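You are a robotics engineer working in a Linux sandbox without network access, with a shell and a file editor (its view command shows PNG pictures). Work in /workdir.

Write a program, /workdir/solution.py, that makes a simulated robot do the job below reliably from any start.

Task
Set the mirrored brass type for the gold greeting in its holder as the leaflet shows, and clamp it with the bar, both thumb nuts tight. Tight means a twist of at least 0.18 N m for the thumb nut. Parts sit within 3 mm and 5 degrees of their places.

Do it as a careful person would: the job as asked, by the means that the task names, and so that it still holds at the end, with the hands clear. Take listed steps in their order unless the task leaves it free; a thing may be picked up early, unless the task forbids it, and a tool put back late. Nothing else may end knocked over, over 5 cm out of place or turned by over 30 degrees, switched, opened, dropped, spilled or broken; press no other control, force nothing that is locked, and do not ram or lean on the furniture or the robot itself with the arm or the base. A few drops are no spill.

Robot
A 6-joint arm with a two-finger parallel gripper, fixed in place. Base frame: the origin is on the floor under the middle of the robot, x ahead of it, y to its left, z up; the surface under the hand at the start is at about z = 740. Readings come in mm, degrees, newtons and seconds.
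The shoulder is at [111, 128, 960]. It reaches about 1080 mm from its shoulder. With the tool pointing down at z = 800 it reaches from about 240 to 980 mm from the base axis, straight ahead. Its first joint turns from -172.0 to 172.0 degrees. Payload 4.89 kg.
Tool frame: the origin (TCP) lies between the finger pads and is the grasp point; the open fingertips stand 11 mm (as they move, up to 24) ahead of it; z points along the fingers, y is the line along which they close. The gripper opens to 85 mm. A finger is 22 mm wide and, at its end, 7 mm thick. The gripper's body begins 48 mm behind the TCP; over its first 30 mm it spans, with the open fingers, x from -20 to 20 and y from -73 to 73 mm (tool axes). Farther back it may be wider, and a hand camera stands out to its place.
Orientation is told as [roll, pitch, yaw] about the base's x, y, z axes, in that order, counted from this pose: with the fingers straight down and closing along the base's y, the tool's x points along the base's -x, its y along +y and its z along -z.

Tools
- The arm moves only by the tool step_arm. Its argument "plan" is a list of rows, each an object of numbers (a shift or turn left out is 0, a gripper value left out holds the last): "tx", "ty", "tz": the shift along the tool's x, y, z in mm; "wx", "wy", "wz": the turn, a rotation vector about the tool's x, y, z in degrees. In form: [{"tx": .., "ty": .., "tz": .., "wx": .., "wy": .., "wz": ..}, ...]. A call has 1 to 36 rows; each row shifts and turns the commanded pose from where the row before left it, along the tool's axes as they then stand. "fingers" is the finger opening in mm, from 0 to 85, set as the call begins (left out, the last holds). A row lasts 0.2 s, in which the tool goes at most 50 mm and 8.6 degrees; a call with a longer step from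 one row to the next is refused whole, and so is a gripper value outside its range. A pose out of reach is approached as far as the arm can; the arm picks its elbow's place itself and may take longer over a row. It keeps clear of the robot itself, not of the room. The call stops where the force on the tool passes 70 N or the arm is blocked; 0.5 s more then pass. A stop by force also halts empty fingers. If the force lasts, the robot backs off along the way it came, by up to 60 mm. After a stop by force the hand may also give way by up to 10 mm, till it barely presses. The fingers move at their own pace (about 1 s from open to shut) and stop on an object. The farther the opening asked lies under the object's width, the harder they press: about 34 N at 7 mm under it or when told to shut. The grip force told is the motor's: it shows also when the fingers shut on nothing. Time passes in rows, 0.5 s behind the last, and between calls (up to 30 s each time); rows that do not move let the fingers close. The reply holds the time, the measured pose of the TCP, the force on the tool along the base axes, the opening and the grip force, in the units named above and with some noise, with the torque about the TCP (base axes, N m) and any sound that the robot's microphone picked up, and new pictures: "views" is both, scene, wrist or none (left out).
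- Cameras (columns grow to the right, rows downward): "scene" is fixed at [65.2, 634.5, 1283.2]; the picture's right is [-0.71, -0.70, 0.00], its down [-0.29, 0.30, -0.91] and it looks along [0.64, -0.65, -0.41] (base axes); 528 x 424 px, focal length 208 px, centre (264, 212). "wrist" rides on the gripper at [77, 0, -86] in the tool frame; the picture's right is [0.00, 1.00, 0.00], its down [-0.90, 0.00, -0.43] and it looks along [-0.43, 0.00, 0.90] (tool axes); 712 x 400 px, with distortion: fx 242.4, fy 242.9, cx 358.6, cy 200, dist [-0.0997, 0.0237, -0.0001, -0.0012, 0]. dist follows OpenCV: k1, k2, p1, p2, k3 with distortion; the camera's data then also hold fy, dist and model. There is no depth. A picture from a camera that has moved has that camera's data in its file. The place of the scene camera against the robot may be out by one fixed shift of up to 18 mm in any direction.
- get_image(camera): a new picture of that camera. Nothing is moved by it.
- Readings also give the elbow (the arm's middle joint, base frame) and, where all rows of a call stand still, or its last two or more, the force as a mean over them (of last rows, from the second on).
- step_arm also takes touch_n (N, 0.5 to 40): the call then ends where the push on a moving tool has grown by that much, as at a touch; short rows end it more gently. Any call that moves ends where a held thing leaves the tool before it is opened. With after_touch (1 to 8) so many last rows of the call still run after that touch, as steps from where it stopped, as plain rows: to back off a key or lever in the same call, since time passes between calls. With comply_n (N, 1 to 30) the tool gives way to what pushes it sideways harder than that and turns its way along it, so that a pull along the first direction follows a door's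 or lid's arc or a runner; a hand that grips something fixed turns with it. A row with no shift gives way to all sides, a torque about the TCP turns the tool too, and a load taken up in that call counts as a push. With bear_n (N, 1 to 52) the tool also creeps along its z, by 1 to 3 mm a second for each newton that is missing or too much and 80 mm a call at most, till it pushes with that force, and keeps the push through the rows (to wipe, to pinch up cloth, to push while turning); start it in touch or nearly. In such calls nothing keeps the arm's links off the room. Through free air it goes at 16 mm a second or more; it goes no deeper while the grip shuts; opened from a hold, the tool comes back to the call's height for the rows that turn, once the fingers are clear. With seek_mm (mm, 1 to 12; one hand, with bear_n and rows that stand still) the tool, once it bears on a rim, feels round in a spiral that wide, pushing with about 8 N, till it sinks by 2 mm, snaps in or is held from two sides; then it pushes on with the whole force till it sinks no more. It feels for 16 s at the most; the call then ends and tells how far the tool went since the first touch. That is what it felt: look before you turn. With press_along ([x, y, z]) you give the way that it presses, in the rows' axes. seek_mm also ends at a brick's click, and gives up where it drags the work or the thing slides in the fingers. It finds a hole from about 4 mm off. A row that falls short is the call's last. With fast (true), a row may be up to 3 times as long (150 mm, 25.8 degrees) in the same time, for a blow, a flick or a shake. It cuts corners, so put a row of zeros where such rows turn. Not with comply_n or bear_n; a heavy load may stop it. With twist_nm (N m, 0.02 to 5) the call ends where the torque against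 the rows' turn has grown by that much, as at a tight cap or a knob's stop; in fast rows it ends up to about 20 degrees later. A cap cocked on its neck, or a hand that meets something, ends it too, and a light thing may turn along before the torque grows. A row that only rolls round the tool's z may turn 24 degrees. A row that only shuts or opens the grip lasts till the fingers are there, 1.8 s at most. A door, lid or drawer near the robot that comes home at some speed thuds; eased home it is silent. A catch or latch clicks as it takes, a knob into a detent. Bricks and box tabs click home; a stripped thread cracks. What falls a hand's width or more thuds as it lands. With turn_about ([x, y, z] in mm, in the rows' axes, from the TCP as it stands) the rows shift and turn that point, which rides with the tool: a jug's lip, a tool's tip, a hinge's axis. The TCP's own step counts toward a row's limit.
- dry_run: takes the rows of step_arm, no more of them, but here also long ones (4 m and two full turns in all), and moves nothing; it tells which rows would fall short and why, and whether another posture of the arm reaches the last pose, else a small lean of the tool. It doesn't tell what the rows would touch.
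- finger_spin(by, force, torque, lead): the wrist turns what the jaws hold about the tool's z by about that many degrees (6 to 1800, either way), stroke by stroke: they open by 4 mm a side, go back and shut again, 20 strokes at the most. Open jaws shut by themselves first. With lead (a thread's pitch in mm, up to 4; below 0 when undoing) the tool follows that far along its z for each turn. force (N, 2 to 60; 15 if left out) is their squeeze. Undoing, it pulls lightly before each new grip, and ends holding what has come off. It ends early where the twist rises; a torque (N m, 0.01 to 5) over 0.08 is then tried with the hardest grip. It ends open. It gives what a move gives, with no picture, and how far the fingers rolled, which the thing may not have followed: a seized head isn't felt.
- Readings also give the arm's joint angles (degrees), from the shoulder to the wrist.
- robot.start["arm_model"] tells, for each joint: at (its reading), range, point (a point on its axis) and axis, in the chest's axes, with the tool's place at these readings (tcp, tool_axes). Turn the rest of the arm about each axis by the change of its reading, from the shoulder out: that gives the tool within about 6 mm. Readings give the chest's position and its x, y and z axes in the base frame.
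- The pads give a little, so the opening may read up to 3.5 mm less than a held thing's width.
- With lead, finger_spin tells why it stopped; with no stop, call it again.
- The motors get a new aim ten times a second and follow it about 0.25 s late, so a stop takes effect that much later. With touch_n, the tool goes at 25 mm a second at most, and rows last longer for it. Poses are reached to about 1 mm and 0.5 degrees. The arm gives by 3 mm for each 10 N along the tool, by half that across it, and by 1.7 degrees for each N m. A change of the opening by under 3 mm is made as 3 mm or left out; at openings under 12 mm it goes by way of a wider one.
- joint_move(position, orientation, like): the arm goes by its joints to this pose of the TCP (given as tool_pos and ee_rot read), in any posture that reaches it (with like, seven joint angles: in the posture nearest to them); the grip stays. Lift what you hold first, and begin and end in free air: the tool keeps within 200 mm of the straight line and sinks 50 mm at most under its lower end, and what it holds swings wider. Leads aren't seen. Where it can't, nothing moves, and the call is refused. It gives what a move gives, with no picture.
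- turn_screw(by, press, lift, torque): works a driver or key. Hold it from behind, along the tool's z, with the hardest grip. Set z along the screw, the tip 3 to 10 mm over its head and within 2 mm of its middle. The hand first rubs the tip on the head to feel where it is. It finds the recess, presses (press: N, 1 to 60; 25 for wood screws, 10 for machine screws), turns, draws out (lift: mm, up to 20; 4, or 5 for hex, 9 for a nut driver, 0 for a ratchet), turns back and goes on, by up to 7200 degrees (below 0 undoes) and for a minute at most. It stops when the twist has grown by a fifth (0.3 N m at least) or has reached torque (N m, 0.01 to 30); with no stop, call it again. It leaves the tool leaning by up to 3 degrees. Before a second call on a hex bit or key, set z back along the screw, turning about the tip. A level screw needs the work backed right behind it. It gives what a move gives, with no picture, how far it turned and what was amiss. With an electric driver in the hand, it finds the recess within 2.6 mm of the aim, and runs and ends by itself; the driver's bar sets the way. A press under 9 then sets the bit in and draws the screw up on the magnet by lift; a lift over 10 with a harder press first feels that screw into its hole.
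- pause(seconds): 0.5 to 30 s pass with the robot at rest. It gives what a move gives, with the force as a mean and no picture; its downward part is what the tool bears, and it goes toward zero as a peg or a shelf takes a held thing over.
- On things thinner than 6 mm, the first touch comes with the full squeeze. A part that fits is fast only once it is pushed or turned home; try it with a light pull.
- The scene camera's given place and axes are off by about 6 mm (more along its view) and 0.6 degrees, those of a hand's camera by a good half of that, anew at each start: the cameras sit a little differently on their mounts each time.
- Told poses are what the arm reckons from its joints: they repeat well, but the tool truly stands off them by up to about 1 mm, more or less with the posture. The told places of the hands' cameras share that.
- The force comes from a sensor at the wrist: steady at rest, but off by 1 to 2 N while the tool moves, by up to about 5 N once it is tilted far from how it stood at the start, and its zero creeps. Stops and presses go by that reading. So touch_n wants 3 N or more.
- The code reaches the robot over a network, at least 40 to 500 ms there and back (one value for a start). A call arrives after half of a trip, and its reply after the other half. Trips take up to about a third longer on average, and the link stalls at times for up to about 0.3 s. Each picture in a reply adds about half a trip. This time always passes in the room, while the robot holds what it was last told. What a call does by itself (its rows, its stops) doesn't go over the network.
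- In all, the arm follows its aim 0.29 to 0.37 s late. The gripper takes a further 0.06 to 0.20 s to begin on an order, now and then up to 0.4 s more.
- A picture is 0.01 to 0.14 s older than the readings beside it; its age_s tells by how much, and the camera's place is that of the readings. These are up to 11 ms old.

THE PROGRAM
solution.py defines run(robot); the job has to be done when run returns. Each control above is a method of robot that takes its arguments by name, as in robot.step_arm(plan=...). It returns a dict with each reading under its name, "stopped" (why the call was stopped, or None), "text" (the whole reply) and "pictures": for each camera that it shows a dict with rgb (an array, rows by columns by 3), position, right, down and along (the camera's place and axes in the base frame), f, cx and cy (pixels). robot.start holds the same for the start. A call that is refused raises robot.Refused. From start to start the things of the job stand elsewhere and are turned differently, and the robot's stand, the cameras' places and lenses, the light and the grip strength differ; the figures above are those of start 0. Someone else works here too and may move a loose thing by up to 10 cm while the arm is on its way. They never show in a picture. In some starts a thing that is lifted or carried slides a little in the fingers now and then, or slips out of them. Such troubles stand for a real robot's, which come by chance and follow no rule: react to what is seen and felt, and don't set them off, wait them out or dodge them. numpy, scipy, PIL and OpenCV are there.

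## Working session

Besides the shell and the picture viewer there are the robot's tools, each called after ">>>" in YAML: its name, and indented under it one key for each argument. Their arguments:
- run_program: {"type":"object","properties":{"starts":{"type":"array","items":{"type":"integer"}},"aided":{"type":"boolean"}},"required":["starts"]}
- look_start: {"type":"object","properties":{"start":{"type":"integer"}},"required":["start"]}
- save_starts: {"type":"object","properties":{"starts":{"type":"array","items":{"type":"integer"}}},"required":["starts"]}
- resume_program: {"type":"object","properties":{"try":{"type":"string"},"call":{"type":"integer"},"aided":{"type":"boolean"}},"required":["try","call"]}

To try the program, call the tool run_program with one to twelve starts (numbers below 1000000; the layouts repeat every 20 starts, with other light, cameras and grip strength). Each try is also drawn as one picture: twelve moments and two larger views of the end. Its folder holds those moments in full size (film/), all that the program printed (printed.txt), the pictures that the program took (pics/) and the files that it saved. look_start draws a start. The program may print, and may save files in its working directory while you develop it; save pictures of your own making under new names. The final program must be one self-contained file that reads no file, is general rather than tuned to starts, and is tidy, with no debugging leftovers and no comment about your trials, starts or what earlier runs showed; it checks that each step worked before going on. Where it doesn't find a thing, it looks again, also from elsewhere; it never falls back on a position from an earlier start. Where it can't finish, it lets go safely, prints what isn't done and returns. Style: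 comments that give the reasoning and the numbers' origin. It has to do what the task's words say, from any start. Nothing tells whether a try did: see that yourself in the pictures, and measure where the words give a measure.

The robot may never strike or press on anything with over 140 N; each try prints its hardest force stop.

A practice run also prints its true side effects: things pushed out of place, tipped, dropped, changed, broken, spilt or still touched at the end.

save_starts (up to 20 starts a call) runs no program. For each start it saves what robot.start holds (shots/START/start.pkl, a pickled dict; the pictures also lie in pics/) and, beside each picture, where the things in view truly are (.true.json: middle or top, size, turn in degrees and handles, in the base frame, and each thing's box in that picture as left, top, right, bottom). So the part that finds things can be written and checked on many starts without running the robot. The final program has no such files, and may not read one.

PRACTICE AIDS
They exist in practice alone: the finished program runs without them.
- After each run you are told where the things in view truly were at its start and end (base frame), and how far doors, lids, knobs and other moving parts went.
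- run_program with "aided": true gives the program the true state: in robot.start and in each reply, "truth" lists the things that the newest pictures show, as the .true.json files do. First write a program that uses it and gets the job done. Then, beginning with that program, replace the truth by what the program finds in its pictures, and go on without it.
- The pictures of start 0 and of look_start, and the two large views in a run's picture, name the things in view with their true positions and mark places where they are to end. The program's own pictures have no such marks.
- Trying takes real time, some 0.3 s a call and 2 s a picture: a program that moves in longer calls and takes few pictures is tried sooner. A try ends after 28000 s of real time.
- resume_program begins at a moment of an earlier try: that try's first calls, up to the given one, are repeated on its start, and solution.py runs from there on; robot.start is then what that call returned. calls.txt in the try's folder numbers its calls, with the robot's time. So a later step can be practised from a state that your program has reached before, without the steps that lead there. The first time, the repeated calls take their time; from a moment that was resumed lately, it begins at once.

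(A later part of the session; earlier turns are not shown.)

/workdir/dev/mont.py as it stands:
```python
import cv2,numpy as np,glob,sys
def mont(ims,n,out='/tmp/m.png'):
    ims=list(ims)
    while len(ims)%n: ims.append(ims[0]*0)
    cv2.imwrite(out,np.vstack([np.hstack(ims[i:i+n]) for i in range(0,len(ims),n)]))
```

```bash
cd /workdir/dev; cat p3_view.py p4_fit.py
```

```text
# ---------------------------------------------------------------------------------------
# Pictures and edge fitting
# ---------------------------------------------------------------------------------------
class View:
    """A picture with its camera, and with the hand that hides a part of it."""

    def __init__(self, picture, tool=None, gap=85.0):
        self.image = cv2.GaussianBlur(np.asarray(picture['rgb'], np.float32), (0, 0), 0.6)
        left, _, right = np.linalg.svd([picture['right'], picture['down'], picture['along']])
        self.told = self.camera = frame(picture['position'], (left @ right).T)
        self.focal = np.array([picture['f'], picture.get('fy', picture['f'])], float)
        self.centre = np.array([picture['cx'], picture['cy']], float)
        self.lens = np.array(picture.get('dist', np.zeros(5)), float)
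        self.tool = tool
        self.hand = [] if tool is None else [(tool, b + [[-1], [1]]) for b in hand_boxes(gap)]

    def mounted(self, mount):
        view = copy.copy(self)
        view.camera = self.told @ frame(mount[:3], mount[3:])
        return view

    @property
    def eye(self):
        return self.camera[:3, 3]

    def project(self, points):
        p = local(self.camera, points)
        depth = np.maximum(p[..., 2], 1.0)
        x, y = np.clip(p[..., 0] / depth, -4, 4), np.clip(p[..., 1] / depth, -4, 4)
        k1, k2, p1, p2, k3 = self.lens
        r = x * x + y * y
        gain = 1 + r * (k1 + r * (k2 + r * k3))
        return np.stack([x * gain + 2 * p1 * x * y + p2 * (r + 2 * x * x),
                         y * gain + 2 * p2 * x * y + p1 * (r + 2 * y * y)], -1) * self.focal + self.centre

    def on_level(self, pixels, z):
        """Where the rays of these pixels meet the height z."""
        pixels = np.asarray(pixels, float)
        matrix = np.array([[self.focal[0], 0, self.centre[0]], [0, self.focal[1], self.centre[1]], [0, 0, 1]])
        ideal = cv2.undistortPointsIter(pixels.reshape(-1, 1, 2), matrix, self.lens, None, None,
                                        (cv2.TERM_CRITERIA_COUNT, 20, 0)).reshape(-1, 2)
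        rays = np.c_[ideal, np.ones(len(ideal))] @ self.camera[:3, :3].T
        points = self.eye + rays * ((z - self.eye[2]) / np.minimum(rays[:, 2:], -0.05))
        return points.reshape(pixels.shape[:-1] + (3,))

    def sees(self, points, solids=(), border=3):
        """Which points are in the picture and not behind the hand or a (pose, box) solid."""
        pixels = self.project(points)
        size = np.array(self.image.shape[1::-1])
        seen = np.all((pixels >= border) & (pixels < size - 1 - border), axis=-1)
        seen &= local(self.camera, points)[..., 2] > 20
        for pose, corners in [*self.hand, *solids]:
            p = local(pose, points)
            way = local(pose, self.eye) - p + 1e-9
            near, far = (corners[0] + 0.5 - p) / way, (corners[1] - 0.5 - p) / way
            enter, leave = np.minimum(near, far).max(axis=-1), np.maximum(near, far).min(axis=-1)
            seen &= ~((leave > enter) & (leave > 0) & (enter < 1))
        return seen

    def sample(self, pixels, image=None):
        pixels = pixels.astype(np.float32)
        return cv2.remap(self.image if image is None else image, pixels[..., 0], pixels[..., 1],
                         cv2.INTER_LINEAR)


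# How a colour changes from outside an edge to inside it, as weights of red, green and blue.
PALER, DARKER, BRASSIER, ANY = (0.6, 0.2, 0.6), (-0.6, -0.6, -0.5), (0.6, 0.2, -0.8), (0, 0, 0)


class Shape:
    """A rigid thing: points along its edges, and boxes for the room that it takes up."""

    def __init__(self, *boxes):
        self.boxes = list(boxes)
        self.rows = np.zeros((0, 16))

    def edge(self, a, b, face, other, colour, crease=False, spacing=2.5):
        """An edge between two faces. It counts where it is part of the outline as seen;
        a crease counts whenever its first face is seen."""
        a, b = np.asarray(a, float), np.asarray(b, float)
        count = max(1, round(np.linalg.norm(b - a) / spacing))
        points = a + (b - a) * (np.arange(count)[:, None] + 0.5) / count
        rest = np.r_[unit(b - a), face, other, colour, crease]
        self.rows = np.vstack([self.rows, np.c_[points, np.tile(rest, (count, 1))]])

    def prism(self, outline, low, high, colour, rim=None, base=True, spacing=2.5):
        """An upright prism on an anticlockwise outline; rim is the colour of a marked top."""
        corners = np.c_[outline, np.zeros(len(outline))]
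        normals = unit(np.cross(np.roll(corners, -1, 0) - corners, UP))
        for a, b, normal, before in zip(corners, np.roll(corners, -1, 0), normals, np.roll(normals, 1, 0)):
            self.edge(a + UP * high, b + UP * high, UP, normal, rim or colour, rim is not None, spacing)
            if high > low:
                self.edge(a + UP * low, a + UP * high, before, normal, colour, False, spacing)
                if base:
                    self.edge(a + UP * low, b + UP * low, -UP, normal, colour, False, spacing)
        return self

    def solids(self, pose):
        return [(pose, corners) for corners in self.boxes]


def rectangle(x, y):
    return np.array([(1, -1), (1, 1), (-1, 1), (-1, -1)]) * (x / 2, y / 2)


def circle(radius, count, centre=(0, 0)):
    angle = np.arange(count) * 2 * np.pi / count
    return np.c_[np.cos(angle), np.sin(angle)] * radius + centre


GLYPH_SCALE = 16                    # pixels per mm of the drawn glyphs


@functools.cache
def glyph_picture(name):
    """The glyph as it stands on its block, mirrored, on a 48 mm square with y running down
    the rows. Letters are 4.1 mm strokes whose middles keep 4.2 mm from the head's edges."""
    a, b = WIDTH[name] / 2 - 4.2, 9.8
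    t = np.linspace(0, 2 * np.pi, 121)
    strokes = {
        'W': [[(-a, b), (-6.9, -b), (0, 5.95), (6.9, -b), (a, b)]],
        'V': [[(-a, b), (0, -b), (a, b)]],
        'T': [[(-a, b), (a, b)], [(0, b), (0, -b)]],
        'O': [np.c_[a * np.cos(t), b * np.sin(t)]],
        'L': [[(a, b), (a, -b), (-a, -b)]],
        'K': [[(a, b), (a, -b)], [(-a, b), (a, -1), (-a, -b)]],
        'I': [[(-a, b), (a, b)], [(-a, -b), (a, -b)], [(0, b), (0, -b)]],
        'H': [[(a, b), (a, -b)], [(-a, b), (-a, -b)], [(-a, 0), (a, 0)]],
        'E': [[(-a, b), (a, b), (a, -b), (-a, -b)], [(a, 0), (-4.35, 0)]],
        'A': [[(-a, -b), (0, b), (a, -b)], [(-7, -3.5), (7, -3.5)]]}
    areas = {
        'star': circle(1, 10)[:, ::-1] * np.tile([[11.05], [4.84]], (5, 1)),
        'heart': np.c_[16 * np.sin(t) ** 3, 2.35 + 13 * np.cos(t) - 5 * np.cos(2 * t)
                       - 2 * np.cos(3 * t) - np.cos(4 * t)] * 13 / 16}

    def pixels(points):
        return np.round((np.array(points) + 24) * GLYPH_SCALE * 16).astype(np.int32)

    picture = np.zeros((48 * GLYPH_SCALE + 1,) * 2, np.uint8)
    if name in areas:
        return cv2.fillPoly(picture, [pixels(areas[name])], 1, cv2.LINE_8, 4)
    return cv2.polylines(picture, [pixels(s) for s in strokes[name]], False, 1, 64, cv2.LINE_8, 4)


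@functools.cache
def block_shape(name, body=True):
    width = WIDTH[name]
    shape = Shape(box(width, FOOT, (0, SHOULDER)), box(width, HEAD, (0, NECK)))
    contours, levels = cv2.findContours(glyph_picture(name), cv2.RETR_CCOMP, cv2.CHAIN_APPROX_NONE)
    for contour, level in zip(contours, levels[0]):
        if (cv2.contourArea(contour, True) > 0) != (level[3] < 0):
            contour = contour[::-1]
        points = cv2.blur(contour[:, 0].astype(float), (1, 7)) / GLYPH_SCALE - 24
        points = np.c_[points, np.full(len(points), FACE)]
        for a, b in zip(points[4:-12:20], points[12:-4:20]):
            shape.edge(a, b, UP, unit(np.cross(b - a, UP)), PALER, True)
    if body:
        shape.prism(rectangle(width, HEAD), SHOULDER, NECK, BRASSIER, rim=DARKER, base=False)
        shape.prism(rectangle(width - 0.3, FOOT - 0.3), 0.15, SHOULDER - 0.15, BRASSIER)
    return shape


def holder_shape():
    """Its upright faces mirror the bench, so only the rims of its top faces show well. They
    are rounded and appear about 0.35 mm inside and under the sharp corner."""
    length, width, thick = PLATE
    shape = Shape(box(length, width, (0, thick)))
    shape.prism(rectangle(length - 0.7, width - 0.7), thick - 0.35, thick - 0.35, PALER, rim=PALER, spacing=3)
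    for s in (1, -1):
        shape.boxes += [box(144, (s * CHANNEL_SIDE, s * 49.4), (0, SIDE_WALL_TOP)),
                        box((s * CHANNEL_END, s * 72), 2 * CHANNEL_SIDE, (0, END_WALL_TOP)),
                        box((s * (STUD_X - 8), s * (STUD_X + 8)), 16, (0, COLLAR_TOP)),
                        box((s * (STUD_X - 3), s * (STUD_X + 3)), 6, (0, STUD_TOP))]
        top = SIDE_WALL_TOP - 0.2
        shape.edge((-70, s * 49.2, top), (70, s * 49.2, top), UP, (0, s, 0), PALER, spacing=4)
    return shape


def rest_board_shape():
    """Two wooden rests for the bar lie on its -x half, two pegs stand on the other."""
    width, length, thick = REST_BOARD
    shape = Shape(box(width, length, (0, thick)))
    for s in (1, -1):
        shape.boxes += [box((-60, 0), (s * 64, s * 76), (0, thick + 10)),
                        box((39, 46), (s * 37, s * 43), (0, thick + 6))]
    return shape.prism(rectangle(width - 0.5, length - 0.5), thick, thick, PALER, rim=PALER, spacing=4)


def bar_shape():
    length, width, thick = BAR
    shape = Shape(box(length, width, (0, thick)))
    return shape.prism(rectangle(length, width), 0, thick, DARKER, spacing=2)


def nut_shape():
    """Knurled outside, so its outline lies a little inside the full radius."""
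    shape = Shape(box(24, 11, (0, NUT_HEIGHT)), box(11, 24, (0, NUT_HEIGHT)), box(18.5, 18.5, (0, NUT_HEIGHT)))
    shape.prism(circle(NUT_RADIUS - 0.15, 40), 0.2, NUT_HEIGHT - 0.2, BRASSIER)
    return shape.prism(circle(3.0, 20)[::-1], NUT_HEIGHT, NUT_HEIGHT, BRASSIER, rim=(0.8, 0.6, 0))


SHAPES = {'tray': Shape(box(TRAY, TRAY, (0, TRAY_TOP))), 'holder': holder_shape(),
          'rest board': rest_board_shape(), 'bar': bar_shape(),
          'leaflet': Shape(box(LEAFLET[0] + 20, (0, 170), (-100, LEAFLET[1]))),
          **{name: nut_shape() for name in NUTS}, **{name: block_shape(name) for name in WIDTH}}


def find_edges(view, shape, pose, reach, solids=()):
    """Look for each visible edge point within reach pixels of where the pose puts it.

    Returns the points found (in the shape's axes), their pixels, the edge normals in the
    picture, and how many points were looked for."""
    points, along, face, other, colour = np.split(shape.rows[:, :15], 5, axis=1)
    to_eye = unit(local(pose, view.eye) - points)
    first, second = np.sum(face * to_eye, 1), np.sum(other * to_eye, 1)
    wanted = np.where(shape.rows[:, 15] > 0, first > 0.2, (first > 0) != (second > 0))
    wanted[wanted] = view.sees(carry(pose, points[wanted]), [*shape.solids(pose), *solids])
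    if not wanted.any():
        return np.zeros((0, 3)), np.zeros((0, 2)), np.zeros((0, 2)), 0
    points, colour = points[wanted], colour[wanted]
    outward = np.where(shape.rows[:, 15:] > 0, other, face + other)[wanted]
    pixels = view.project(carry(pose, points))
    tangent = unit(view.project(carry(pose, points + 0.1 * along[wanted])) - pixels)
    normal = tangent[:, ::-1] * (1, -1)
    normal *= np.sign(np.sum(normal * (view.project(carry(pose, points + 0.1 * outward)) - pixels), 1))[:, None]

    offsets = np.arange(-reach - 1.5, reach + 1.51, 0.25)
    across = pixels[:, None] + offsets[:, None] * normal[:, None]
    profile = sum(view.sample(across + s * tangent[:, None]) for s in (-0.8, 0, 0.8)) / 3
    profile = cv2.GaussianBlur(profile, (7, 1), 1.5)
    change, offsets = profile[:, :-4] - profile[:, 4:], offsets[2:-2]
    strength = np.linalg.norm(change, axis=2)
    peak = np.zeros(strength.shape, bool)
    peak[:, 1:-1] = (strength[:, 1:-1] > strength[:, :-2]) & (strength[:, 1:-1] >= strength[:, 2:])
    peak &= np.einsum('ijk,ik->ij', change, colour) >= 0.1 * strength * colour.any(axis=1)[:, None]
    peak &= strength > 6                # grey levels per pixel: about three times the grain
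    best = np.argmax(peak * strength * np.exp(-(offsets / reach) ** 2), axis=1)
    found = np.flatnonzero(peak[np.arange(len(best)), best])
    left, middle, right = (strength[found, best[found] + i] for i in (-1, 0, 1))
    offset = offsets[best[found]] + 0.125 * (left - right) / (left - 2 * middle + right)
    return points[found], pixels[found] + offset[:, None] * normal[found], normal[found], len(points)


def fit(shape, pose, views, slack, reaches=(4, 2.5, 1.5, 1.5), solids=()):
    """Move the pose till the shape's edges lie on those in the views.

    slack is how far off the pose may be, along and about the shape's own axes; 0 holds that
    part fixed. Returns the pose and the share of the visible edge points that agree with it."""
    slack = np.asarray(slack, float)
    free = np.flatnonzero(slack)
    start, x, share = pose, np.zeros(6), 0.0

    def posed(values):
        return start @ frame(values[:3], values[3:])

    for reach in reaches:
        matches = [find_edges(view, shape, pose, reach, solids) for view in views]
        if sum(len(m[0]) for m in matches) < 12:
            return start, 0.0

        def misses(values):
            return np.concatenate([np.sum((view.project(carry(posed(values), m[0])) - m[1]) * m[2], 1)
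                                   for view, m in zip(views, matches)])

        miss = misses(x)
        slope = np.transpose([(misses(x + 0.01 * np.eye(6)[i]) - miss) / 0.01 for i in free])
        for _ in range(4):
            # Neighbouring points err alike, so each counts as if it were good to 1.5 px only.
            weight = 1 / (1 + (miss / (0.3 * reach)) ** 2) / 1.5 ** 2
            x[free] -= np.linalg.solve(slope.T * weight @ slope + np.diag(slack[free] ** -2),
                                       slope.T * weight @ miss + x[free] / slack[free] ** 2)
            miss = misses(x)
        pose = posed(x)
        share = np.sum(np.abs(miss) < 0.8) / sum(m[3] for m in matches)
    return pose, float(share)
```

```bash
cd /workdir/dev; cat p5_find.py p6_scene.py p7_scout.py
```

```text
# ---------------------------------------------------------------------------------------
# Finding things by colour and outline
# ---------------------------------------------------------------------------------------
def ramp(value, low, high):
    return np.clip((value - low) / (high - low), 0, 1)


def level_grid(centre, half, step):
    """Points of a level square round the centre; x runs along the rows, y down the columns."""
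    ticks = np.arange(-round(half / step), round(half / step) + 1) * step
    x, y = np.meshgrid(ticks, ticks)
    return np.stack([x, y, 0 * x], -1) + centre


def log_colour(pixels):
    """Log of green, of red over green and of blue over green; the 6 tames grain in the dark."""
    red, green, blue = np.moveaxis(np.log(np.maximum(pixels, 0) + 6), -1, 0)
    return np.stack([green, red - green, blue - green], -1)


def bench_colour(view):
    """The bench is the greenest large thing within the arm's reach."""
    points = level_grid((400, 100, BENCH), 800, 16).reshape(-1, 3)
    points = points[view.sees(points) & (np.hypot(points[:, 0], points[:, 1]) < 1000)]
    colours = log_colour(view.sample(view.project(points)[None], cv2.blur(view.image, (3, 3)))[0])
    colours = colours[colours[:, 0] > np.median(colours[:, 0]) - 0.5]
    colours = colours[colours[:, 1] - colours[:, 2] < 0.35]         # leaves out brass and wood
    greenness = -colours[:, 1] - colours[:, 2]
    colour = np.median(colours[greenness >= np.percentile(greenness, 85)], axis=0)
    for _ in range(3):
        colour = np.median(colours[np.linalg.norm(colours[:, 1:] - colour[1:], axis=1) < 0.07], axis=0)
    return colour


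class Tones:
    """How much each pixel looks like each material, from 0 to 1.

    Taken against the bench, log colours hardly depend on the light: grey metal is 0.15 redder
    and 0.08 bluer, the tray 0.45 redder, a glyph 0.25 redder and 0.4 less blue, brass far
    less blue than that, and the bar about 0.5 darker."""

    def __init__(self, view, bench):
        light, red, blue = np.moveaxis(log_colour(view.image) - bench, -1, 0)
        _, soft_red, soft_blue = np.moveaxis(log_colour(cv2.blur(view.image, (3, 3))) - bench, -1, 0)
        self.bench = ramp(np.hypot(soft_red, 0.8 * soft_blue), 0.12, 0.06)
        if np.mean(self.bench > 0.9) > 0.03:
            light = light - np.median(light[self.bench > 0.9])
        self.bench *= ramp(light, -0.9, -0.6)
        self.brown = ramp(soft_red, 0.24, 0.32)
        self.brass = ramp(blue, -0.42, -0.62) * ramp(red, 0.1, 0.2)
        self.grey = (1 - self.bench) * (1 - self.brown) * ramp(soft_blue, -0.25, -0.15) * ramp(light, -0.4, -0.2)
        self.dark = ramp(light, -0.1, -0.35) * ramp(soft_blue, -0.02, 0.05) * (1 - self.brown)
        self.white = self.grey * ramp(light, 0.15, 0.35)
        pale = np.exp(light + np.minimum(blue + 0.5, 0))
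        self.glyph = pale * ramp(blue, -0.1, -0.25) * ramp(red - 0.5 * -blue, 0.3, 0.2)


def top_view(views, images, points, unseen):
    """The mean of the images, one for each view, over the points."""
    total, count = np.zeros(points.shape[:2], np.float32), np.zeros(points.shape[:2], np.float32)
    for view, image in zip(views, images):
        # Steep views are sharper and less misled by the height of things.
        weight = view.sees(points) * unit(view.eye - points)[..., 2] ** 4
        total += weight * view.sample(view.project(points), image.astype(np.float32))
        count += weight
    return np.where(count > 0, total / np.maximum(count, 1e-9), unseen).astype(np.float32)


def find_pattern(views, parts, centre, half, step, yaws):
    """The level pose within half of the centre at which a pattern fits best, and a score up to 1.

    Each part of the pattern is an image for each view, and a test that tells the points
    (in the pattern's axes) at which those images should be bright."""
    size = 260                          # reaches past the corners of the largest pattern
    offsets = level_grid((0, 0, 0), size, step)
    kept = np.any([test(offsets[..., 0], offsets[..., 1]) for _, test in parts], axis=0)
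    size = np.linalg.norm(offsets[kept], axis=-1).max()
    offsets, points = level_grid((0, 0, 0), size, step), level_grid(centre, half + size, step)
    # What is not seen counts half, so that a partly hidden thing still stands out.
    maps = [top_view(views, images, points, 0.5) for images, _ in parts]
    allowed = np.linalg.norm(points - centre, axis=-1) <= half
    best = (flat(*centre), 0.0)
    for yaw in yaws:
        x, y, _ = np.moveaxis(local(flat(0, 0, 0, yaw), offsets), -1, 0)
        score = allowed.astype(np.float32)
        for level, (_, test) in zip(maps, parts):
            kernel = test(x, y).astype(np.float32)
            score *= cv2.filter2D(level, -1, kernel / kernel.sum(), borderType=cv2.BORDER_CONSTANT)
        index = np.unravel_index(score.argmax(), score.shape)
        if score[index] > best[1]:
            best = (flat(*points[index], yaw), float(score[index]))
    return best


def find_rectangle(views, inside, outside, centre, half, size, step=4.0, band=12.0):
    """A rectangle that is bright in the inside images, with a band round it that is bright
    in the outside ones."""
    def out(x, y):
        return np.maximum(np.abs(x) - size[0] / 2, np.abs(y) - size[1] / 2)

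    parts = [(inside, lambda x, y: (out(x, y) < 0) & (out(x, y) > -2 * band)),
             (outside, lambda x, y: (out(x, y) > 0) & (out(x, y) < band))]
    yaws = np.arange(0, 90 if size[0] == size[1] else 180, np.degrees(3 * step / max(size)))
    return find_pattern(views, parts, centre, half, step, yaws)


def find_leaflet(views, centre, half):
    """Its foot is a pale stripe with bare bench before it and beyond both ends."""
    end = LEAFLET[0] / 2
    pale, bare = [1 - v.tones.bench - v.tones.dark for v in views], [v.tones.bench for v in views]
    parts = [([v.tones.white for v in views], lambda x, y: (np.abs(x) < end) & (y > 0) & (y < 12)),
             (pale, lambda x, y: (np.abs(x) < end) & (y > 0) & (y < 100)),
             (bare, lambda x, y: (np.abs(x) < end) & (y < 0) & (y > -18)),
             (bare, lambda x, y: (np.abs(np.abs(x) - end - 20) < 12) & (np.abs(y) < 12))]
    foot, score = find_pattern(views, parts, centre, half, 6.0, np.arange(0, 360, 2.5))
    return foot @ frame(turn=(-LEAFLET_LEAN, 0, 0)), score


@functools.cache
def glyph_templates():
    """Every glyph at every 5 degrees, round its centroid, at 1 mm a pixel."""
    keys, pictures = [], []
    for name in WIDTH:
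        picture = cv2.GaussianBlur(glyph_picture(name).astype(np.float32), (0, 0), 0.9 * GLYPH_SCALE)
        centroid = np.argwhere(glyph_picture(name)).mean(axis=0)[::-1] / GLYPH_SCALE - 24
        for yaw in range(0, 360, 5):
            at = local(flat(0, 0, 0, yaw), level_grid((0, 0, 0), 21, 1))[..., :2] + centroid
            at = ((at + 24) * GLYPH_SCALE).astype(np.float32)
            pictures.append(cv2.remap(picture, at[..., 0], at[..., 1], cv2.INTER_LINEAR).ravel())
            keys.append((name, flat(0, 0, 0, yaw) @ flat(*-centroid, -FACE)))
    pictures = np.array(pictures)
    return keys, unit(pictures - pictures.mean(axis=1, keepdims=True))


def blobs(view, mask, z, smallest, largest):
    """Patches of the mask whose area on the level z lies between the limits (mm^2):
    each one's centroid on that level, and its pixels."""
    count, labels, stats, centres = cv2.connectedComponentsWithStats(mask.astype(np.uint8))
    for label in range(1, count):
        if stats[label, 4] < 12:
            continue
        a, b, c = view.on_level(centres[label] + [(0, 0), (1, 0), (0, 1)], z)
        if smallest < stats[label, 4] * abs(np.cross(b - a, c - a)[2]) < largest and view.sees(a[None])[0]:
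            patch = labels == label
            yield view.on_level(np.argwhere(patch)[:, ::-1], z).mean(axis=0), patch


def find_glyphs(view, z, near=None, radius=np.inf):
    """Blocks that stand face up with their glyph at about the height z, as {name: pose}."""
    keys, templates = glyph_templates()
    patches, found = [], {}
    # Against the palest spot in a wide window the brass shoulders drop out; in a narrow
    # one a shaded glyph stays in.
    for window in (25, 9):
        peak = cv2.dilate(view.tones.glyph, np.ones((window, window), np.uint8))
        patches += blobs(view, (view.tones.glyph > 0.6 * peak) & (peak > 0.8), z, 70, 650)
    for centre, patch in patches:
        if near is not None and np.linalg.norm(centre[:2] - near[:2]) > radius:
            continue
        picture = view.sample(view.project(level_grid(centre, 21, 1)), patch.astype(np.float32))
        picture = cv2.GaussianBlur(picture, (0, 0), 0.7).ravel()
        likeness = templates @ unit(picture - picture.mean())
        name, offset = keys[likeness.argmax()]
        if likeness.max() > max(0.75, found.get(name, (0,))[0] + 0.03):
            pose, share = fit(block_shape(name, False), flat(*centre) @ offset, [view],
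                              (6, 6, 8, 0, 0, 5), (2.5, 2, 1.5))
            if share > 0.7:
                found[name] = (likeness.max(), pose)
    return {name: pose for name, (_, pose) in found.items()}


# ---------------------------------------------------------------------------------------
# The bench as it is known, and moving about over it
# ---------------------------------------------------------------------------------------
CRUISE = BENCH + 60                 # clears all that lies about: a block on the tray is 52 high


class Scene:
    """Where the things are believed to be, and the room that they leave to the arm."""

    def __init__(self, robot):
        self.arm = Arm(robot)
        self.poses = {}
        self.held = None            # the name of the thing in the fingers
        self.in_hand = None         # its pose in the tool frame

    def solids(self, *but):
        return [solid for name, pose in self.poses.items() if name not in but
                for solid in SHAPES[name].solids(pose)]

    def ground(self, point):
        """Height of the board or the bench under a point."""
        for name in ('tray', 'rest board', 'holder'):
            corners = SHAPES[name].boxes[0]
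            if name in self.poses and np.all(np.abs(local(self.poses[name], point)[:2]) < corners[1, :2]):
                return BENCH + corners[1, 2]
        return BENCH

    def distance(self, points, *but, extra=0.0):
        """How near the points come to the bench or to a thing, up to 20 mm."""
        room = min(20.0, np.min(points[:, 2] - BENCH - extra))
        middle = points.mean(axis=0)
        spread = np.linalg.norm(points - middle, axis=1).max() + np.max(extra)
        for pose, corners in self.solids(*but):
            if box_distance(middle, pose, corners) < spread + room:
                room = min(room, np.min(box_distance(points, pose, corners) - extra))
        return float(room)

    def room(self, tool, gap, *but):
        """The clearance of hand, camera and wrist at this pose; far below 0 if out of reach."""
        joints = self.arm.solve(tool)
        if joints is None:
            return -1000.0
        points, extra = hand_points(round(gap))
        wrist = self.arm.forward(joints)[2][4:]             # its joints are 130 mm thick
        return min(self.distance(carry(tool, points), *but, extra=extra),
                   self.distance(wrist, *but, extra=75.0))

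    def lowest(self, tool, gap):
        """Height of the lowest point of the hand and of what it holds."""
        points = [hand_points(round(gap))[0]]
        if self.held:
            points += [carry(self.in_hand, skin(b, 300)) for b in SHAPES[self.held].boxes]
        return carry(tool, np.vstack(points))[:, 2].min()

    def aloft(self, tool, gap):
        """The pose raised to where all that the arm carries is at cruising height."""
        return raised(tool, max(0.0, CRUISE - self.lowest(tool, gap)))

    def go(self, *targets, **options):
        """A move that is not meant to touch anything."""
        stopped = self.arm.move(*targets, **options)
        if stopped:
            raise Setback(stopped)

    def travel(self, target, gap=None, **options):
        """Go to a pose in free air: straight if that way is clear, else in an arch."""
        arm = self.arm
        if gap is not None:
            options['fingers'] = float(gap)
        gap = max(arm.gap, gap or 0)
        start = self.aloft(arm.aim, gap)
        ways = [[start, target]]
        for rise in (30, 80, 150):
            top = max(start[2, 3], target[2, 3]) + rise
            ways.append([raised(start, rise), raised(target, rise), target])
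            middle = arm.line(start, target, 10)
            middle = middle[len(middle) // 2]
            inward = -unit(middle[:3, 3] * (1, 1, 0)) * rise
            ways.append([start, shifted(middle, inward + UP * (top - middle[2, 3])), target])

        def tightest(way):
            poses = [p for a, b in zip(way, way[1:]) for p in arm.line(a, b, 40)]
            return min(min(self.room(p, gap), self.lowest(p, gap) - CRUISE + 15) for p in poses)

        enough = min(8.0, self.room(start, gap), self.room(target, gap)) - 1
        way = next((w for w in ways if tightest(w) >= enough), None) or max(ways, key=tightest)
        self.go(*way[int(way[0][2, 3] < arm.aim[2, 3] + 1):], **options)

    def viewpoint(self, point, distance, turn=0.0, lean=0.0):
        """A pose from which the point lies mid-picture, above the fingers.

        At turn 0 the camera is on the robot's side of the hand; lean tips the fingers away
        from the robot. Both are changed as little as reach and room allow."""
        outward = unit(point * (1, 1, 0))
        bearing = np.degrees(np.arctan2(outward[1], outward[0]))
        sight = CAMERA_AT + distance * spin((0, -18, 0)) @ UP
        changes = itertools.product((0, 15, -15, 30, -30, 50, -50, 80, -80), (0, 8, 16, 24, 32, 40, 50))
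        for more_turn, more_lean in sorted(changes, key=lambda c: abs(c[0]) + 2 * c[1]):
            tool = tool_pose(point, bearing + turn + more_turn, np.cross(outward, UP) * (lean + more_lean))
            tool = self.aloft(tool @ frame(-sight), 85)
            if self.room(tool, 85) >= 15:
                return tool
        return None


# ---------------------------------------------------------------------------------------
# Looking for things
# ---------------------------------------------------------------------------------------
FAR, NEAR = 400.0, 200.0            # camera distances for an overview and for a close look


class Scout(Scene):
    """Finds the things with the wrist camera."""

    def __init__(self, robot):
        super().__init__(robot)
        self.first_pictures = robot.start['pictures']
        self.bench = None           # its colour in the wrist camera

    def snap(self):
        view = self.arm.view()
        view.tones = Tones(view, bench_colour(view) if self.bench is None else self.bench)
        return view

    def look(self, point, distance, turn=0.0, lean=0.0):
        """Views of the point: one, or none if there is no place to see it from."""
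        tool = self.viewpoint(np.asarray(point, float), distance, turn, lean)
        if tool is None:
            return []
        self.travel(tool, look=True)
        return [self.snap()]

    def overviews(self, *first):
        """Overviews of the points given, then of more and more of the bench round the first."""
        grid = [carry(flat(0, 0, BENCH, bearing), (radius, 0, 0))
                for radius in (480, 780) for bearing in range(-60, 121, 20)]
        grid.sort(key=lambda p: np.linalg.norm(p - first[0]))
        for point in [*first, *grid[:10]]:
            yield from self.look(point, FAR)

    # -- the survey at the start ----------------------------------------------------------

    def find_tray(self, *first):
        """The tray's pose follows from the glyphs that stand in their pockets."""
        for view in self.overviews(*first):
            glyphs = find_glyphs(view, BENCH + POCKET_FLOOR + FACE)
            pockets = np.array([(*POCKET[name], 0) for name in glyphs]).reshape(-1, 3)
            places = np.array([pose[:3, 3] for pose in glyphs.values()]).reshape(-1, 3) * (1, 1, 0)
            best = []
            for name, pose in glyphs.items():
                tray = flat(*pose[:2, 3], 0, yaw_of(pose)) @ flat(*-np.array(POCKET[name]), 0)
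                agree = np.flatnonzero(np.linalg.norm(carry(tray, pockets) - places, axis=1) < 14)
                best = max(best, agree, key=len)
            if len(best) >= 5:
                a, b = (p[best] - p[best].mean(axis=0) for p in (pockets, places))
                tray = flat(0, 0, BENCH, np.degrees(np.arctan2(np.cross(a, b)[:, 2].sum(), np.sum(a * b))))
                self.poses['tray'] = shifted(tray, (places[best] - carry(tray, pockets[best])).mean(axis=0) * (1, 1, 0))
                self.bench = bench_colour(view)
                self.note_blocks(view, glyphs)
                return view
        raise GiveUp('the tray of type was not found')

    def calibrate(self):
        """Find how the camera sits on the hand: it is off its told place by up to 7 mm.

        Only the right mount keeps the glyphs in their pockets, at their known height, while
        the hand turns, leans, rises and sinks over the tray. True if such a mount was found."""
        tray = self.poses['tray']
        centre = carry(tray, UP * (POCKET_FLOOR + FACE))
        names = [n for n in WIDTH if n in self.poses and self.in_pocket(self.poses[n]) == POCKET[n]]
        pockets = np.array([(*POCKET[n], POCKET_FLOOR + FACE) for n in names])
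        sightings = []
        for distance, turn, lean in ((230, 0, 22), (330, -95, 0), (220, -45, -15), (320, 45, -15), (210, 95, 0)):
            for view in self.look(centre, distance, turn, lean):
                glyphs = find_glyphs(view, centre[2])
                seen = [n for n in names if n in glyphs]
                if seen:
                    pixels = np.array([view.project(carry(glyphs[n], UP * FACE)) for n in seen])
                    sightings.append((view, [names.index(n) for n in seen], pixels))
        # How far off may be: the mount, the tray's pose, and each block in its pocket.
        slack = np.r_[[6] * 3, [1] * 3, 10, 10, 0.5, 3, [0.5] * 2 * len(names)]

        def misses(x):
            faces = carry(tray @ flat(*x[6:10]), pockets + np.c_[x[10:].reshape(-1, 2), np.zeros(len(names))])
            pixels = [(view.mounted(x[:6]).project(faces[which]) - seen).ravel() for view, which, seen in sightings]
            return np.concatenate([*pixels, 0.3 * x / slack])           # pixels scatter by 0.3

        if len(sightings) < 4:
            return False
        x = least_squares(misses, 0 * slack, loss='soft_l1', f_scale=0.4).x
        self.arm.mount = x[:6]
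        return np.percentile(np.abs(misses(x)[:-len(x)]), 85) < 0.8

    def survey(self):
        views = [self.arm.view(), View(self.first_pictures['scene'])]
        tones = [Tones(view, bench_colour(view)) for view in views]
        guess, _ = find_rectangle(views, [t.brown for t in tones], [t.bench for t in tones],
                                  (350, 150, BENCH + TRAY_TOP), 800, (TRAY, TRAY), 8, 24)
        self.find_tray(guess[:3, 3])
        for _ in range(3):
            calibrated = self.calibrate()
            views = [self.find_tray(self.poses['tray'][:3, 3])]
            if calibrated:
                break
        else:
            raise GiveUp('the camera could not be calibrated')
        # Type is set from the tray toward its +x side, so the rest is first looked for there.
        tray = self.poses['tray']
        places = self.overviews(carry(tray, (300, 0, 0)), carry(tray, (600, 0, 0)))
        for view in places:
            views.append(view)
            if len(views) >= 3 and self.find_boards(views):
                break
        else:
            raise GiveUp('the holder or the board with the bar was not found')
        leaflet, score = find_leaflet(views, self.poses['holder'][:3, 3], 550)
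        if score > 0.35:
            self.poses['leaflet'] = leaflet
        self.note_loose_parts(views)

    def find_boards(self, views, names=('holder', 'rest board')):
        """The two grey plates, told apart by their size. True if those named were found."""
        found = {}
        for name in names:
            length, width, thick = SHAPES[name].boxes[0][1] * (2, 2, 1)
            centre = np.mean([v.tool[:3, 3] for v in views], axis=0) * (1, 1, 0) + UP * (BENCH + thick)
            pose, score = find_rectangle(views, [v.tones.grey for v in views], [v.tones.bench for v in views],
                                         centre, 250 + 90 * len(views), (length, width))
            pose, share = fit(SHAPES[name], raised(pose, -thick), views, (8, 8, 0, 0, 0, 4), (7, 5, 3, 2, 1.5))
            if score < 0.45 or share < 0.3:
                return False
            found[name] = pose
        if 'rest board' in found:
            def wood(pose):
                points = carry(pose, [[(x, y, 19) for x in (-52, -8) for y in (-70, 70)]])
                return top_view(views, [v.tones.brown for v in views], points, 0.0).mean()

            found['rest board'] = max((found['rest board'] @ flat(0, 0, 0, a) for a in (0, 180)), key=wood)
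        self.poses.update(found)
        return True

    # -- loose parts ----------------------------------------------------------------------

    def in_pocket(self, pose):
        """The middle of the pocket in which a block at this pose stands, or None."""
        for place in POCKET.values():
            if np.linalg.norm(local(self.poses['tray'], pose[:3, 3])[:2] - place) < 8:
                return place
        return None

    def stood(self, name, pose, view):
        """A block's pose as one view gives it, set down along the line of sight."""
        pixel = view.project(carry(pose, UP * FACE))
        z = BENCH + POCKET_FLOOR
        for _ in range(2):
            pose = flat(*view.on_level(pixel, z + FACE)[:2], z, yaw_of(pose))
            z = BENCH + POCKET_FLOOR if self.in_pocket(pose) else self.ground(pose[:3, 3])
        return flat(*view.on_level(pixel, z + FACE)[:2], z, yaw_of(pose))

    def note_blocks(self, view, glyphs):
        for name, pose in glyphs.items():
            self.poses[name] = self.stood(name, pose, view)

    def note_loose_parts(self, views):
        pass
```

```bash
cd /workdir/dev; cat dbg.py lib.py rp.py dbgdraw.py v5.py
```

```text
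# ---- DEV ONLY ----
import pickle as _pk, time as _tm
np.set_printoptions(precision=2, suppress=True, linewidth=200)
class _Rec:
    def __init__(s, robot):
        s.r = robot; s.start = robot.start; s.Refused = robot.Refused; s.log = [('start', {}, s._lite(robot.start))]
    def _lite(s, r):
        r = dict(r)
        if r.get('pictures'):
            r['pictures'] = {k: dict(p, rgb=cv2.imencode('.png', np.asarray(p['rgb']))[1]) for k, p in r['pictures'].items()}
        return r
    def __getattr__(s, n):
        f = getattr(s.r, n)
        def g(**k):
            r = f(**k); s.log.append((n, k, s._lite(r))); return r
        return g
_run = run
_lines = []
def D(*a):
    _lines.append(f'[{len(_R.log)-1 if "_R" in globals() else 0}] ' + ' '.join(f'{x:.2f}' if isinstance(x, float) else str(x) for x in a))
def run(robot):
    global _R
    _R = _Rec(robot)
    try: _run(_R)
    finally:
        _pk.dump(_R.log, open('rec.pkl', 'wb')); open('log.txt', 'w').write('\n'.join(_lines) + '\n')
import glob as _g,pickle,json,sys,time
for _f in sorted(_g.glob('/workdir/dev/p[0-9]_*.py')): exec(compile(open(_f).read(),_f,'exec'))
np.set_printoptions(precision=2,suppress=True,linewidth=200)
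from mont import mont
class Fake:
    def __init__(s,n): s.start=pickle.load(open(f'/workdir/shots/{n}/start.pkl','rb'))
def pose_of(r): return frame(r['tool_pos'],Rotation.from_euler('xyz',r['ee_rot'],degrees=True).as_matrix()@FINGERS_DOWN)
def view_of(r): return View(r['pictures']['wrist'],pose_of(r),r['finger_gap'])
# replay helpers
from lib import *
import glob
def rundir(run,start=None):
    return sorted(glob.glob(f'/workdir/runs/{run:03d}_start{"*" if start is None else start}'))[0]
def record(run,start=None):
    log=pickle.load(open(rundir(run,start)+'/rec.pkl','rb'))
    for n,k,r in log:
        for p in (r.get('pictures') or {}).values(): p['rgb']=cv2.imdecode(p['rgb'],1)
    return log
class End(BaseException): pass
class Replay:
    class Refused(Exception): pass
    def __init__(s,log,stop=None): s.log=log; s.start=log[0][2]; s.i=0; s.stop=stop or len(log)-1
    def __getattr__(s,n):
        def g(**k):
            if s.i>=s.stop: raise End()
            s.i+=1; assert s.log[s.i][0]==n,(s.i,n,s.log[s.i][0]); return s.log[s.i][2]
        return g
from lib import *
def draw(view,items,scale=2,crop=None,boxes=(),solids=(),reach=2):
    """items: (shape,pose); red = model points, green = found edges"""
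    im=cv2.resize(view.image.astype(np.uint8)[:,:,::-1],None,fx=scale,fy=scale,interpolation=cv2.INTER_CUBIC)
    def px(p): return tuple(int(v) for v in np.round((p+.5)*scale-.5))
    for shape,pose in items:
        pts,pix,nrm,n=find_edges(view,shape,pose,reach,solids)
        if len(pts):
            for a in pix: cv2.circle(im,px(a),1,(0,255,0),-1)
            for a in view.project(carry(pose,pts)): cv2.circle(im,px(a),0,(0,0,255),-1)
    for pose,b in boxes:
        C=np.array([[b[i,0],b[j,1],b[k,2]] for i in(0,1) for j in(0,1) for k in(0,1)])
        for i in range(8):
            for d in(1,2,4):
                if not i&d:
                    L=carry(pose,np.linspace(C[i],C[i|d],10))
                    if local(view.camera,L)[:,2].min()<10: continue
                    cv2.polylines(im,[np.array([px(p) for p in view.project(L)],np.int32)],False,(255,255,0),1)
    if crop is not None:
        c,hw,hh=crop; c=view.project(np.array(c,float)) if len(c)==3 else np.array(c)
        im=cv2.getRectSubPix(im,(2*hw*scale,2*hh*scale),tuple(map(float,(c+.5)*scale-.5)))
    return im
from rp import *
from dbgdraw import draw
def cases(run,start):
    log=record(run,start)
    for name,p,ids,poses,m,bench in pickle.load(open(rundir(run,start)+'/drops.pkl','rb')):
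        vs=[view_of(log[i][2]).mounted(m) for i in ids]
        for v in vs: v.tones=Tones(v,bench)
        t=[t for i in ids for t in log[i][2]['truth'] if f' {name.lower()} block' in t['name']]
        yield name,p,vs,poses,(t[0] if t else None)
if __name__=='__main__':
  ims=[]
  for name,p,vs,poses,t in cases(17,2):
    c=t['centre'] if t else p; print(name,t and (t['centre'],t['tilt']))
    for v in vs:
        ims.append(draw(v,[],2,(c,65,55))); u=copy.copy(v); u.image=np.dstack([v.tones.brass,v.tones.brown*.5,v.tones.dark])*255; ims.append(draw(u,[],2,(c,65,55)))
  mont(ims,6)
```

```bash
cd /workdir/dev; cat ex11.py ex13.py; ls ../runs | tail -20
```

```text
def run(robot):
    s=Scout(robot); arm=s.arm
    s.survey(); D('mount',arm.mount)
    name='W'; row=1
    b=s.poses[name]
    grip=tool_pose((min(0,WIDTH[name]/2-12.5),0,38.1),180)
    s.travel(raised(b@grip,50),44,look=True); v=s.snap()
    b,sh=fit(block_shape(name,False),b,[v],(4,4,0,0,0,4),(6,4,2.5,1.5,1.5),s.solids(name)); tool=b@grip
    arm.move(raised(tool,22)); arm.feel(tool,6,4)
    arm.set_fingers(20); ih=between(arm.pose,b)
    del s.poses[name]; s.held=name; s.in_hand=ih
    arm.move(s.aloft(tool,28),step_mm=15)
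    def aim(x,row):
        slot=flat(x,row*22.1,12)
        s.travel(raised(s.poses['holder']@slot@np.linalg.inv(s.in_hand),48),look=True); v=s.snap()
        s.in_hand=between(arm.pose,fit(block_shape(name,False),arm.pose@s.in_hand,[v],(3,3,1,0,2,3),(4,2.5,1.5,1.5))[0])
        occ=s.solids('holder')+SHAPES[name].solids(arm.pose@s.in_hand)
        h,sh=fit(SHAPES['holder'],s.poses['holder'],[v],(5,5,1.5,0,0,2),(7,4,2.5,1.5,1.5),occ); D('holder',h[:3,3],yaw_of(h),sh)
        s.poses['holder']=H=flat(*h[:2,3],740,yaw_of(h))
        return H@slot@np.linalg.inv(s.in_hand),H
    def where(): 
        p=between(H,arm.pose@s.in_hand); return np.r_[p[:3,3],yaw_of(p)]
    def force(): return (arm.force-f0)@H[:3,:3]
    for row in (1,-1):
        tool,H=aim(30,row)
        arm.move(raised(tool,13)); arm.run([arm.aim]*3); f0=arm.force
        for dy,dyaw in ((0,0),(.7,0),(1.4,0),(2,0),(-.7,0),(-1.4,0),(-2,0),(0,1),(0,-1),(0,2)):
            t=shifted(tool,H[:3,1]*dy*row)@frame(turn=(0,0,dyaw))
            arm.move(raised(t,25)); arm.move(raised(t,12)); a=where()
            arm.feel(raised(t,-3),6,1.5); D(row,dy,dyaw,'from',a,'to',where(),force())
            if where()[2]>14 and row<0:
                arm.run([arm.aim]*6,free=False,bear_n=10,seek_mm=2.5); D('   seek',where(),force(),arm.reply['text'].split('\n')[-1]); arm.forget_aim()
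            arm.move(raised(arm.aim,14))
        for sx in (1,-1):
            tool,H=aim(sx*44,row); arm.move(raised(tool,12)); arm.feel(raised(tool,-3),6,1.5); D('end',sx,where(),force())
            arm.move(raised(arm.aim,2.5)); arm.feel(shifted(arm.aim,H[:3,0]*sx*7),3,.7); D('  pushed',where(),force(),'face',where()[0]+sx*18)
            for d in (1.5,-1.5):
                arm.feel(shifted(arm.aim,H[:3,1]*d*2),3,.7); D('  side',where(),force())
            arm.move(shifted(raised(tool,3),-H[:3,0]*sx)); arm.move(raised(tool,25))
    arm.move(raised(tool,12)); arm.feel(raised(tool,-3),6,1.5); arm.set_fingers(36); arm.move(raised(tool,60))
def run(robot):
    s=Scout(robot); arm=s.arm
    s.survey(); D('mount',arm.mount)
    s.look(s.poses['rest board'][:3,3],330); T=arm.reply['truth']
    t=[t for t in T if t['name']=='clamp bar'][0]; b=flat(*t['centre'][:2],759,t['yaw'])
    nuts=[flat(*t['centre'][:2],t['centre'][2]-6) for t in T if t['name']=='thumb nut']
    for n,p in zip(NUTS,nuts): s.poses[n]=p
    if np.hypot(*carry(b,(80,0,0))[:2])>np.hypot(*b[:2,3]): b=b@flat(0,0,0,180)
    grip=tool_pose((80,0,1.5+24.3),0); tool=b@grip
    s.travel(raised(tool,70),32,look=True); v=s.snap()
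    p,sh=fit(SHAPES['bar'],b,[v],(4,4,0,0,0,2),(6,4,2.5,1.5,1.5)); D('bar',between(b,p)[:3,3],sh); b=p; tool=b@grip
    arm.move(raised(tool,18)); D(arm.feel(tool,6,4)); arm.set_fingers(0); arm.run([arm.aim]*3,free=False); f0=arm.force; m0=arm.reply['moment']
    ih=between(arm.pose,b); s.held='bar'; s.in_hand=ih
    def inhand():
        v=s.snap(); q,sh=fit(SHAPES['bar'],arm.pose@s.in_hand,[v],(4,2,3,2,8,2),(7,4,2.5,1.5,1.5)); d=between(arm.pose@ih,q)
        tr=[t for t in arm.reply['truth'] if t['name']=='clamp bar']
        D('  in hand',d[:3,3],spin_vector(d[:3,:3]),sh,arm.gap,arm.force-f0,np.subtract(arm.reply['moment'],m0),q[:3,3],tr and (tr[0]['centre'],tr[0]['tilt']))
        s.in_hand=between(arm.pose,q); return v
    inhand()
    arm.move(raised(tool,20),step_mm=8,look=True); inhand()
    arm.move(raised(tool,55),step_mm=12,look=True); inhand()
    arm.run([arm.aim]*25,look=True); inhand()
    H=s.poses['holder']
    if abs(wrap(yaw_of(H)-yaw_of(b)))>90: H=s.poses['holder']=H@flat(0,0,0,180)
    s.travel(raised(H@flat(0,0,20)@np.linalg.inv(s.in_hand),45),step_mm=20,look=True); v=inhand()
    def holder(v,occ=()):
        h,sh=fit(SHAPES['holder'],s.poses['holder'],[v],(5,5,1.5,0,0,2),(7,4,2.5,1.5,1.5),occ); D('holder',h[:3,3],yaw_of(h),sh)
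        s.poses['holder']=flat(*h[:2,3],740,yaw_of(h)); return s.poses['holder']
    H=holder(v,SHAPES['bar'].solids(arm.pose@s.in_hand)); tool=H@flat(0,0,20)@np.linalg.inv(s.in_hand)
    def where():
        p=between(H,arm.pose@s.in_hand); return np.r_[p[:3,3],yaw_of(p)]
    for dx,dy in ((1,0),(2,0),(-1,0),(-2,0),(0,1.5),(0,-1.5),(0,0)):
        t=shifted(tool,H[:3,:2]@(dx,dy))
        arm.move(raised(t,35)); arm.move(raised(t,25)); a=where(); arm.feel(raised(t,-3),6,2); D(dx,dy,a,where(),arm.force-f0); inhand()
    arm.set_fingers(26); s.held=None; arm.move(raised(arm.aim,50)); s.poses['bar']=H@flat(0,0,20)
    for n,sx in zip(NUTS,(1,-1)):
        b=s.poses[n]; bearing=np.degrees(np.arctan2(b[1,3],b[0,3]))
        ys=[y for y in range(0,360,15)]; y=max(ys,key=lambda y:min(s.room(b@tool_pose((0,0,26),y),38,n),1.9)-abs(wrap(y-bearing))/1000)
        grip=tool_pose((0,0,26),y); tool=b@grip; D('nut room',s.room(tool,38,n))
        s.travel(raised(tool,55),40,look=True); v=s.snap()
        p,sh=fit(SHAPES[n],b,[v],(4,4,0,0,0,0),(6,4,2.5,1.5,1.5)); D('nut',between(b,p)[:3,3],sh); b=p; tool=b@grip
        arm.move(raised(tool,18)); D(arm.feel(tool,6,4)); arm.set_fingers(18); ih=between(arm.pose,b); s.held=n; s.in_hand=ih; del s.poses[n]
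        st=carry(H,(sx*105,0,40)); bearing=np.degrees(np.arctan2(st[1],st[0]))
        s.travel(raised(flat(*st,bearing-y)@np.linalg.inv(ih),25),step_mm=25,look=True); v=s.snap()
        q,sh=fit(SHAPES[n],arm.pose@ih,[v],(3,3,1,3,3,0),(4,2.5,1.5,1.5)); d=between(arm.pose@ih,q); D('in hand',d[:3,3],spin_vector(d[:3,:3]),sh,arm.gap); s.in_hand=between(arm.pose,q)
        H=holder(v,s.solids('holder')+SHAPES[n].solids(q)); st=carry(H,(sx*105,0,40))
        tool=tool_pose(st,bearing); tool=shifted(tool,st-carry(tool,s.in_hand[:3,3]))
        for dx in ((3,2,1,-1,-2,-3,0) if sx>0 else (0,)):
            t=shifted(tool,H[:3,0]*dx); arm.move(raised(t,12)); arm.move(raised(t,4)); arm.feel(raised(t,-6),4,1.5); D(dx,where(),arm.force-f0,arm.reply['text'].split('\n')[-1][:80])
        for k in range(5):
            t0=arm.reply['t']; arm.read(robot.finger_spin(by=1800 if k else 720,lead=1.0,torque=.25,force=20)); arm.forget_aim()
            D('spin',arm.reply['t']-t0,where(),arm.gap,arm.joints[6],arm.reply['stopped'],'|',arm.reply['text'].split('chest axes')[-1][50:],[k for k in arm.reply if k not in robot.start])
            if arm.reply['stopped']: break
        s.held=None; arm.move(raised(arm.aim,50),look=True); D([(t['centre'],t['yaw']) for t in arm.reply['truth'] if t['name']=='thumb nut'])
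009_start23
009_start24
009_start25
009_start26
009_start27
009_start28
009_start29
009_start30
009_start31
010_start5
010_start6
011_start6
012_start6
013_start2
014_start6
015_start2
016_start2
017_start2
017_start31
018_start31
```

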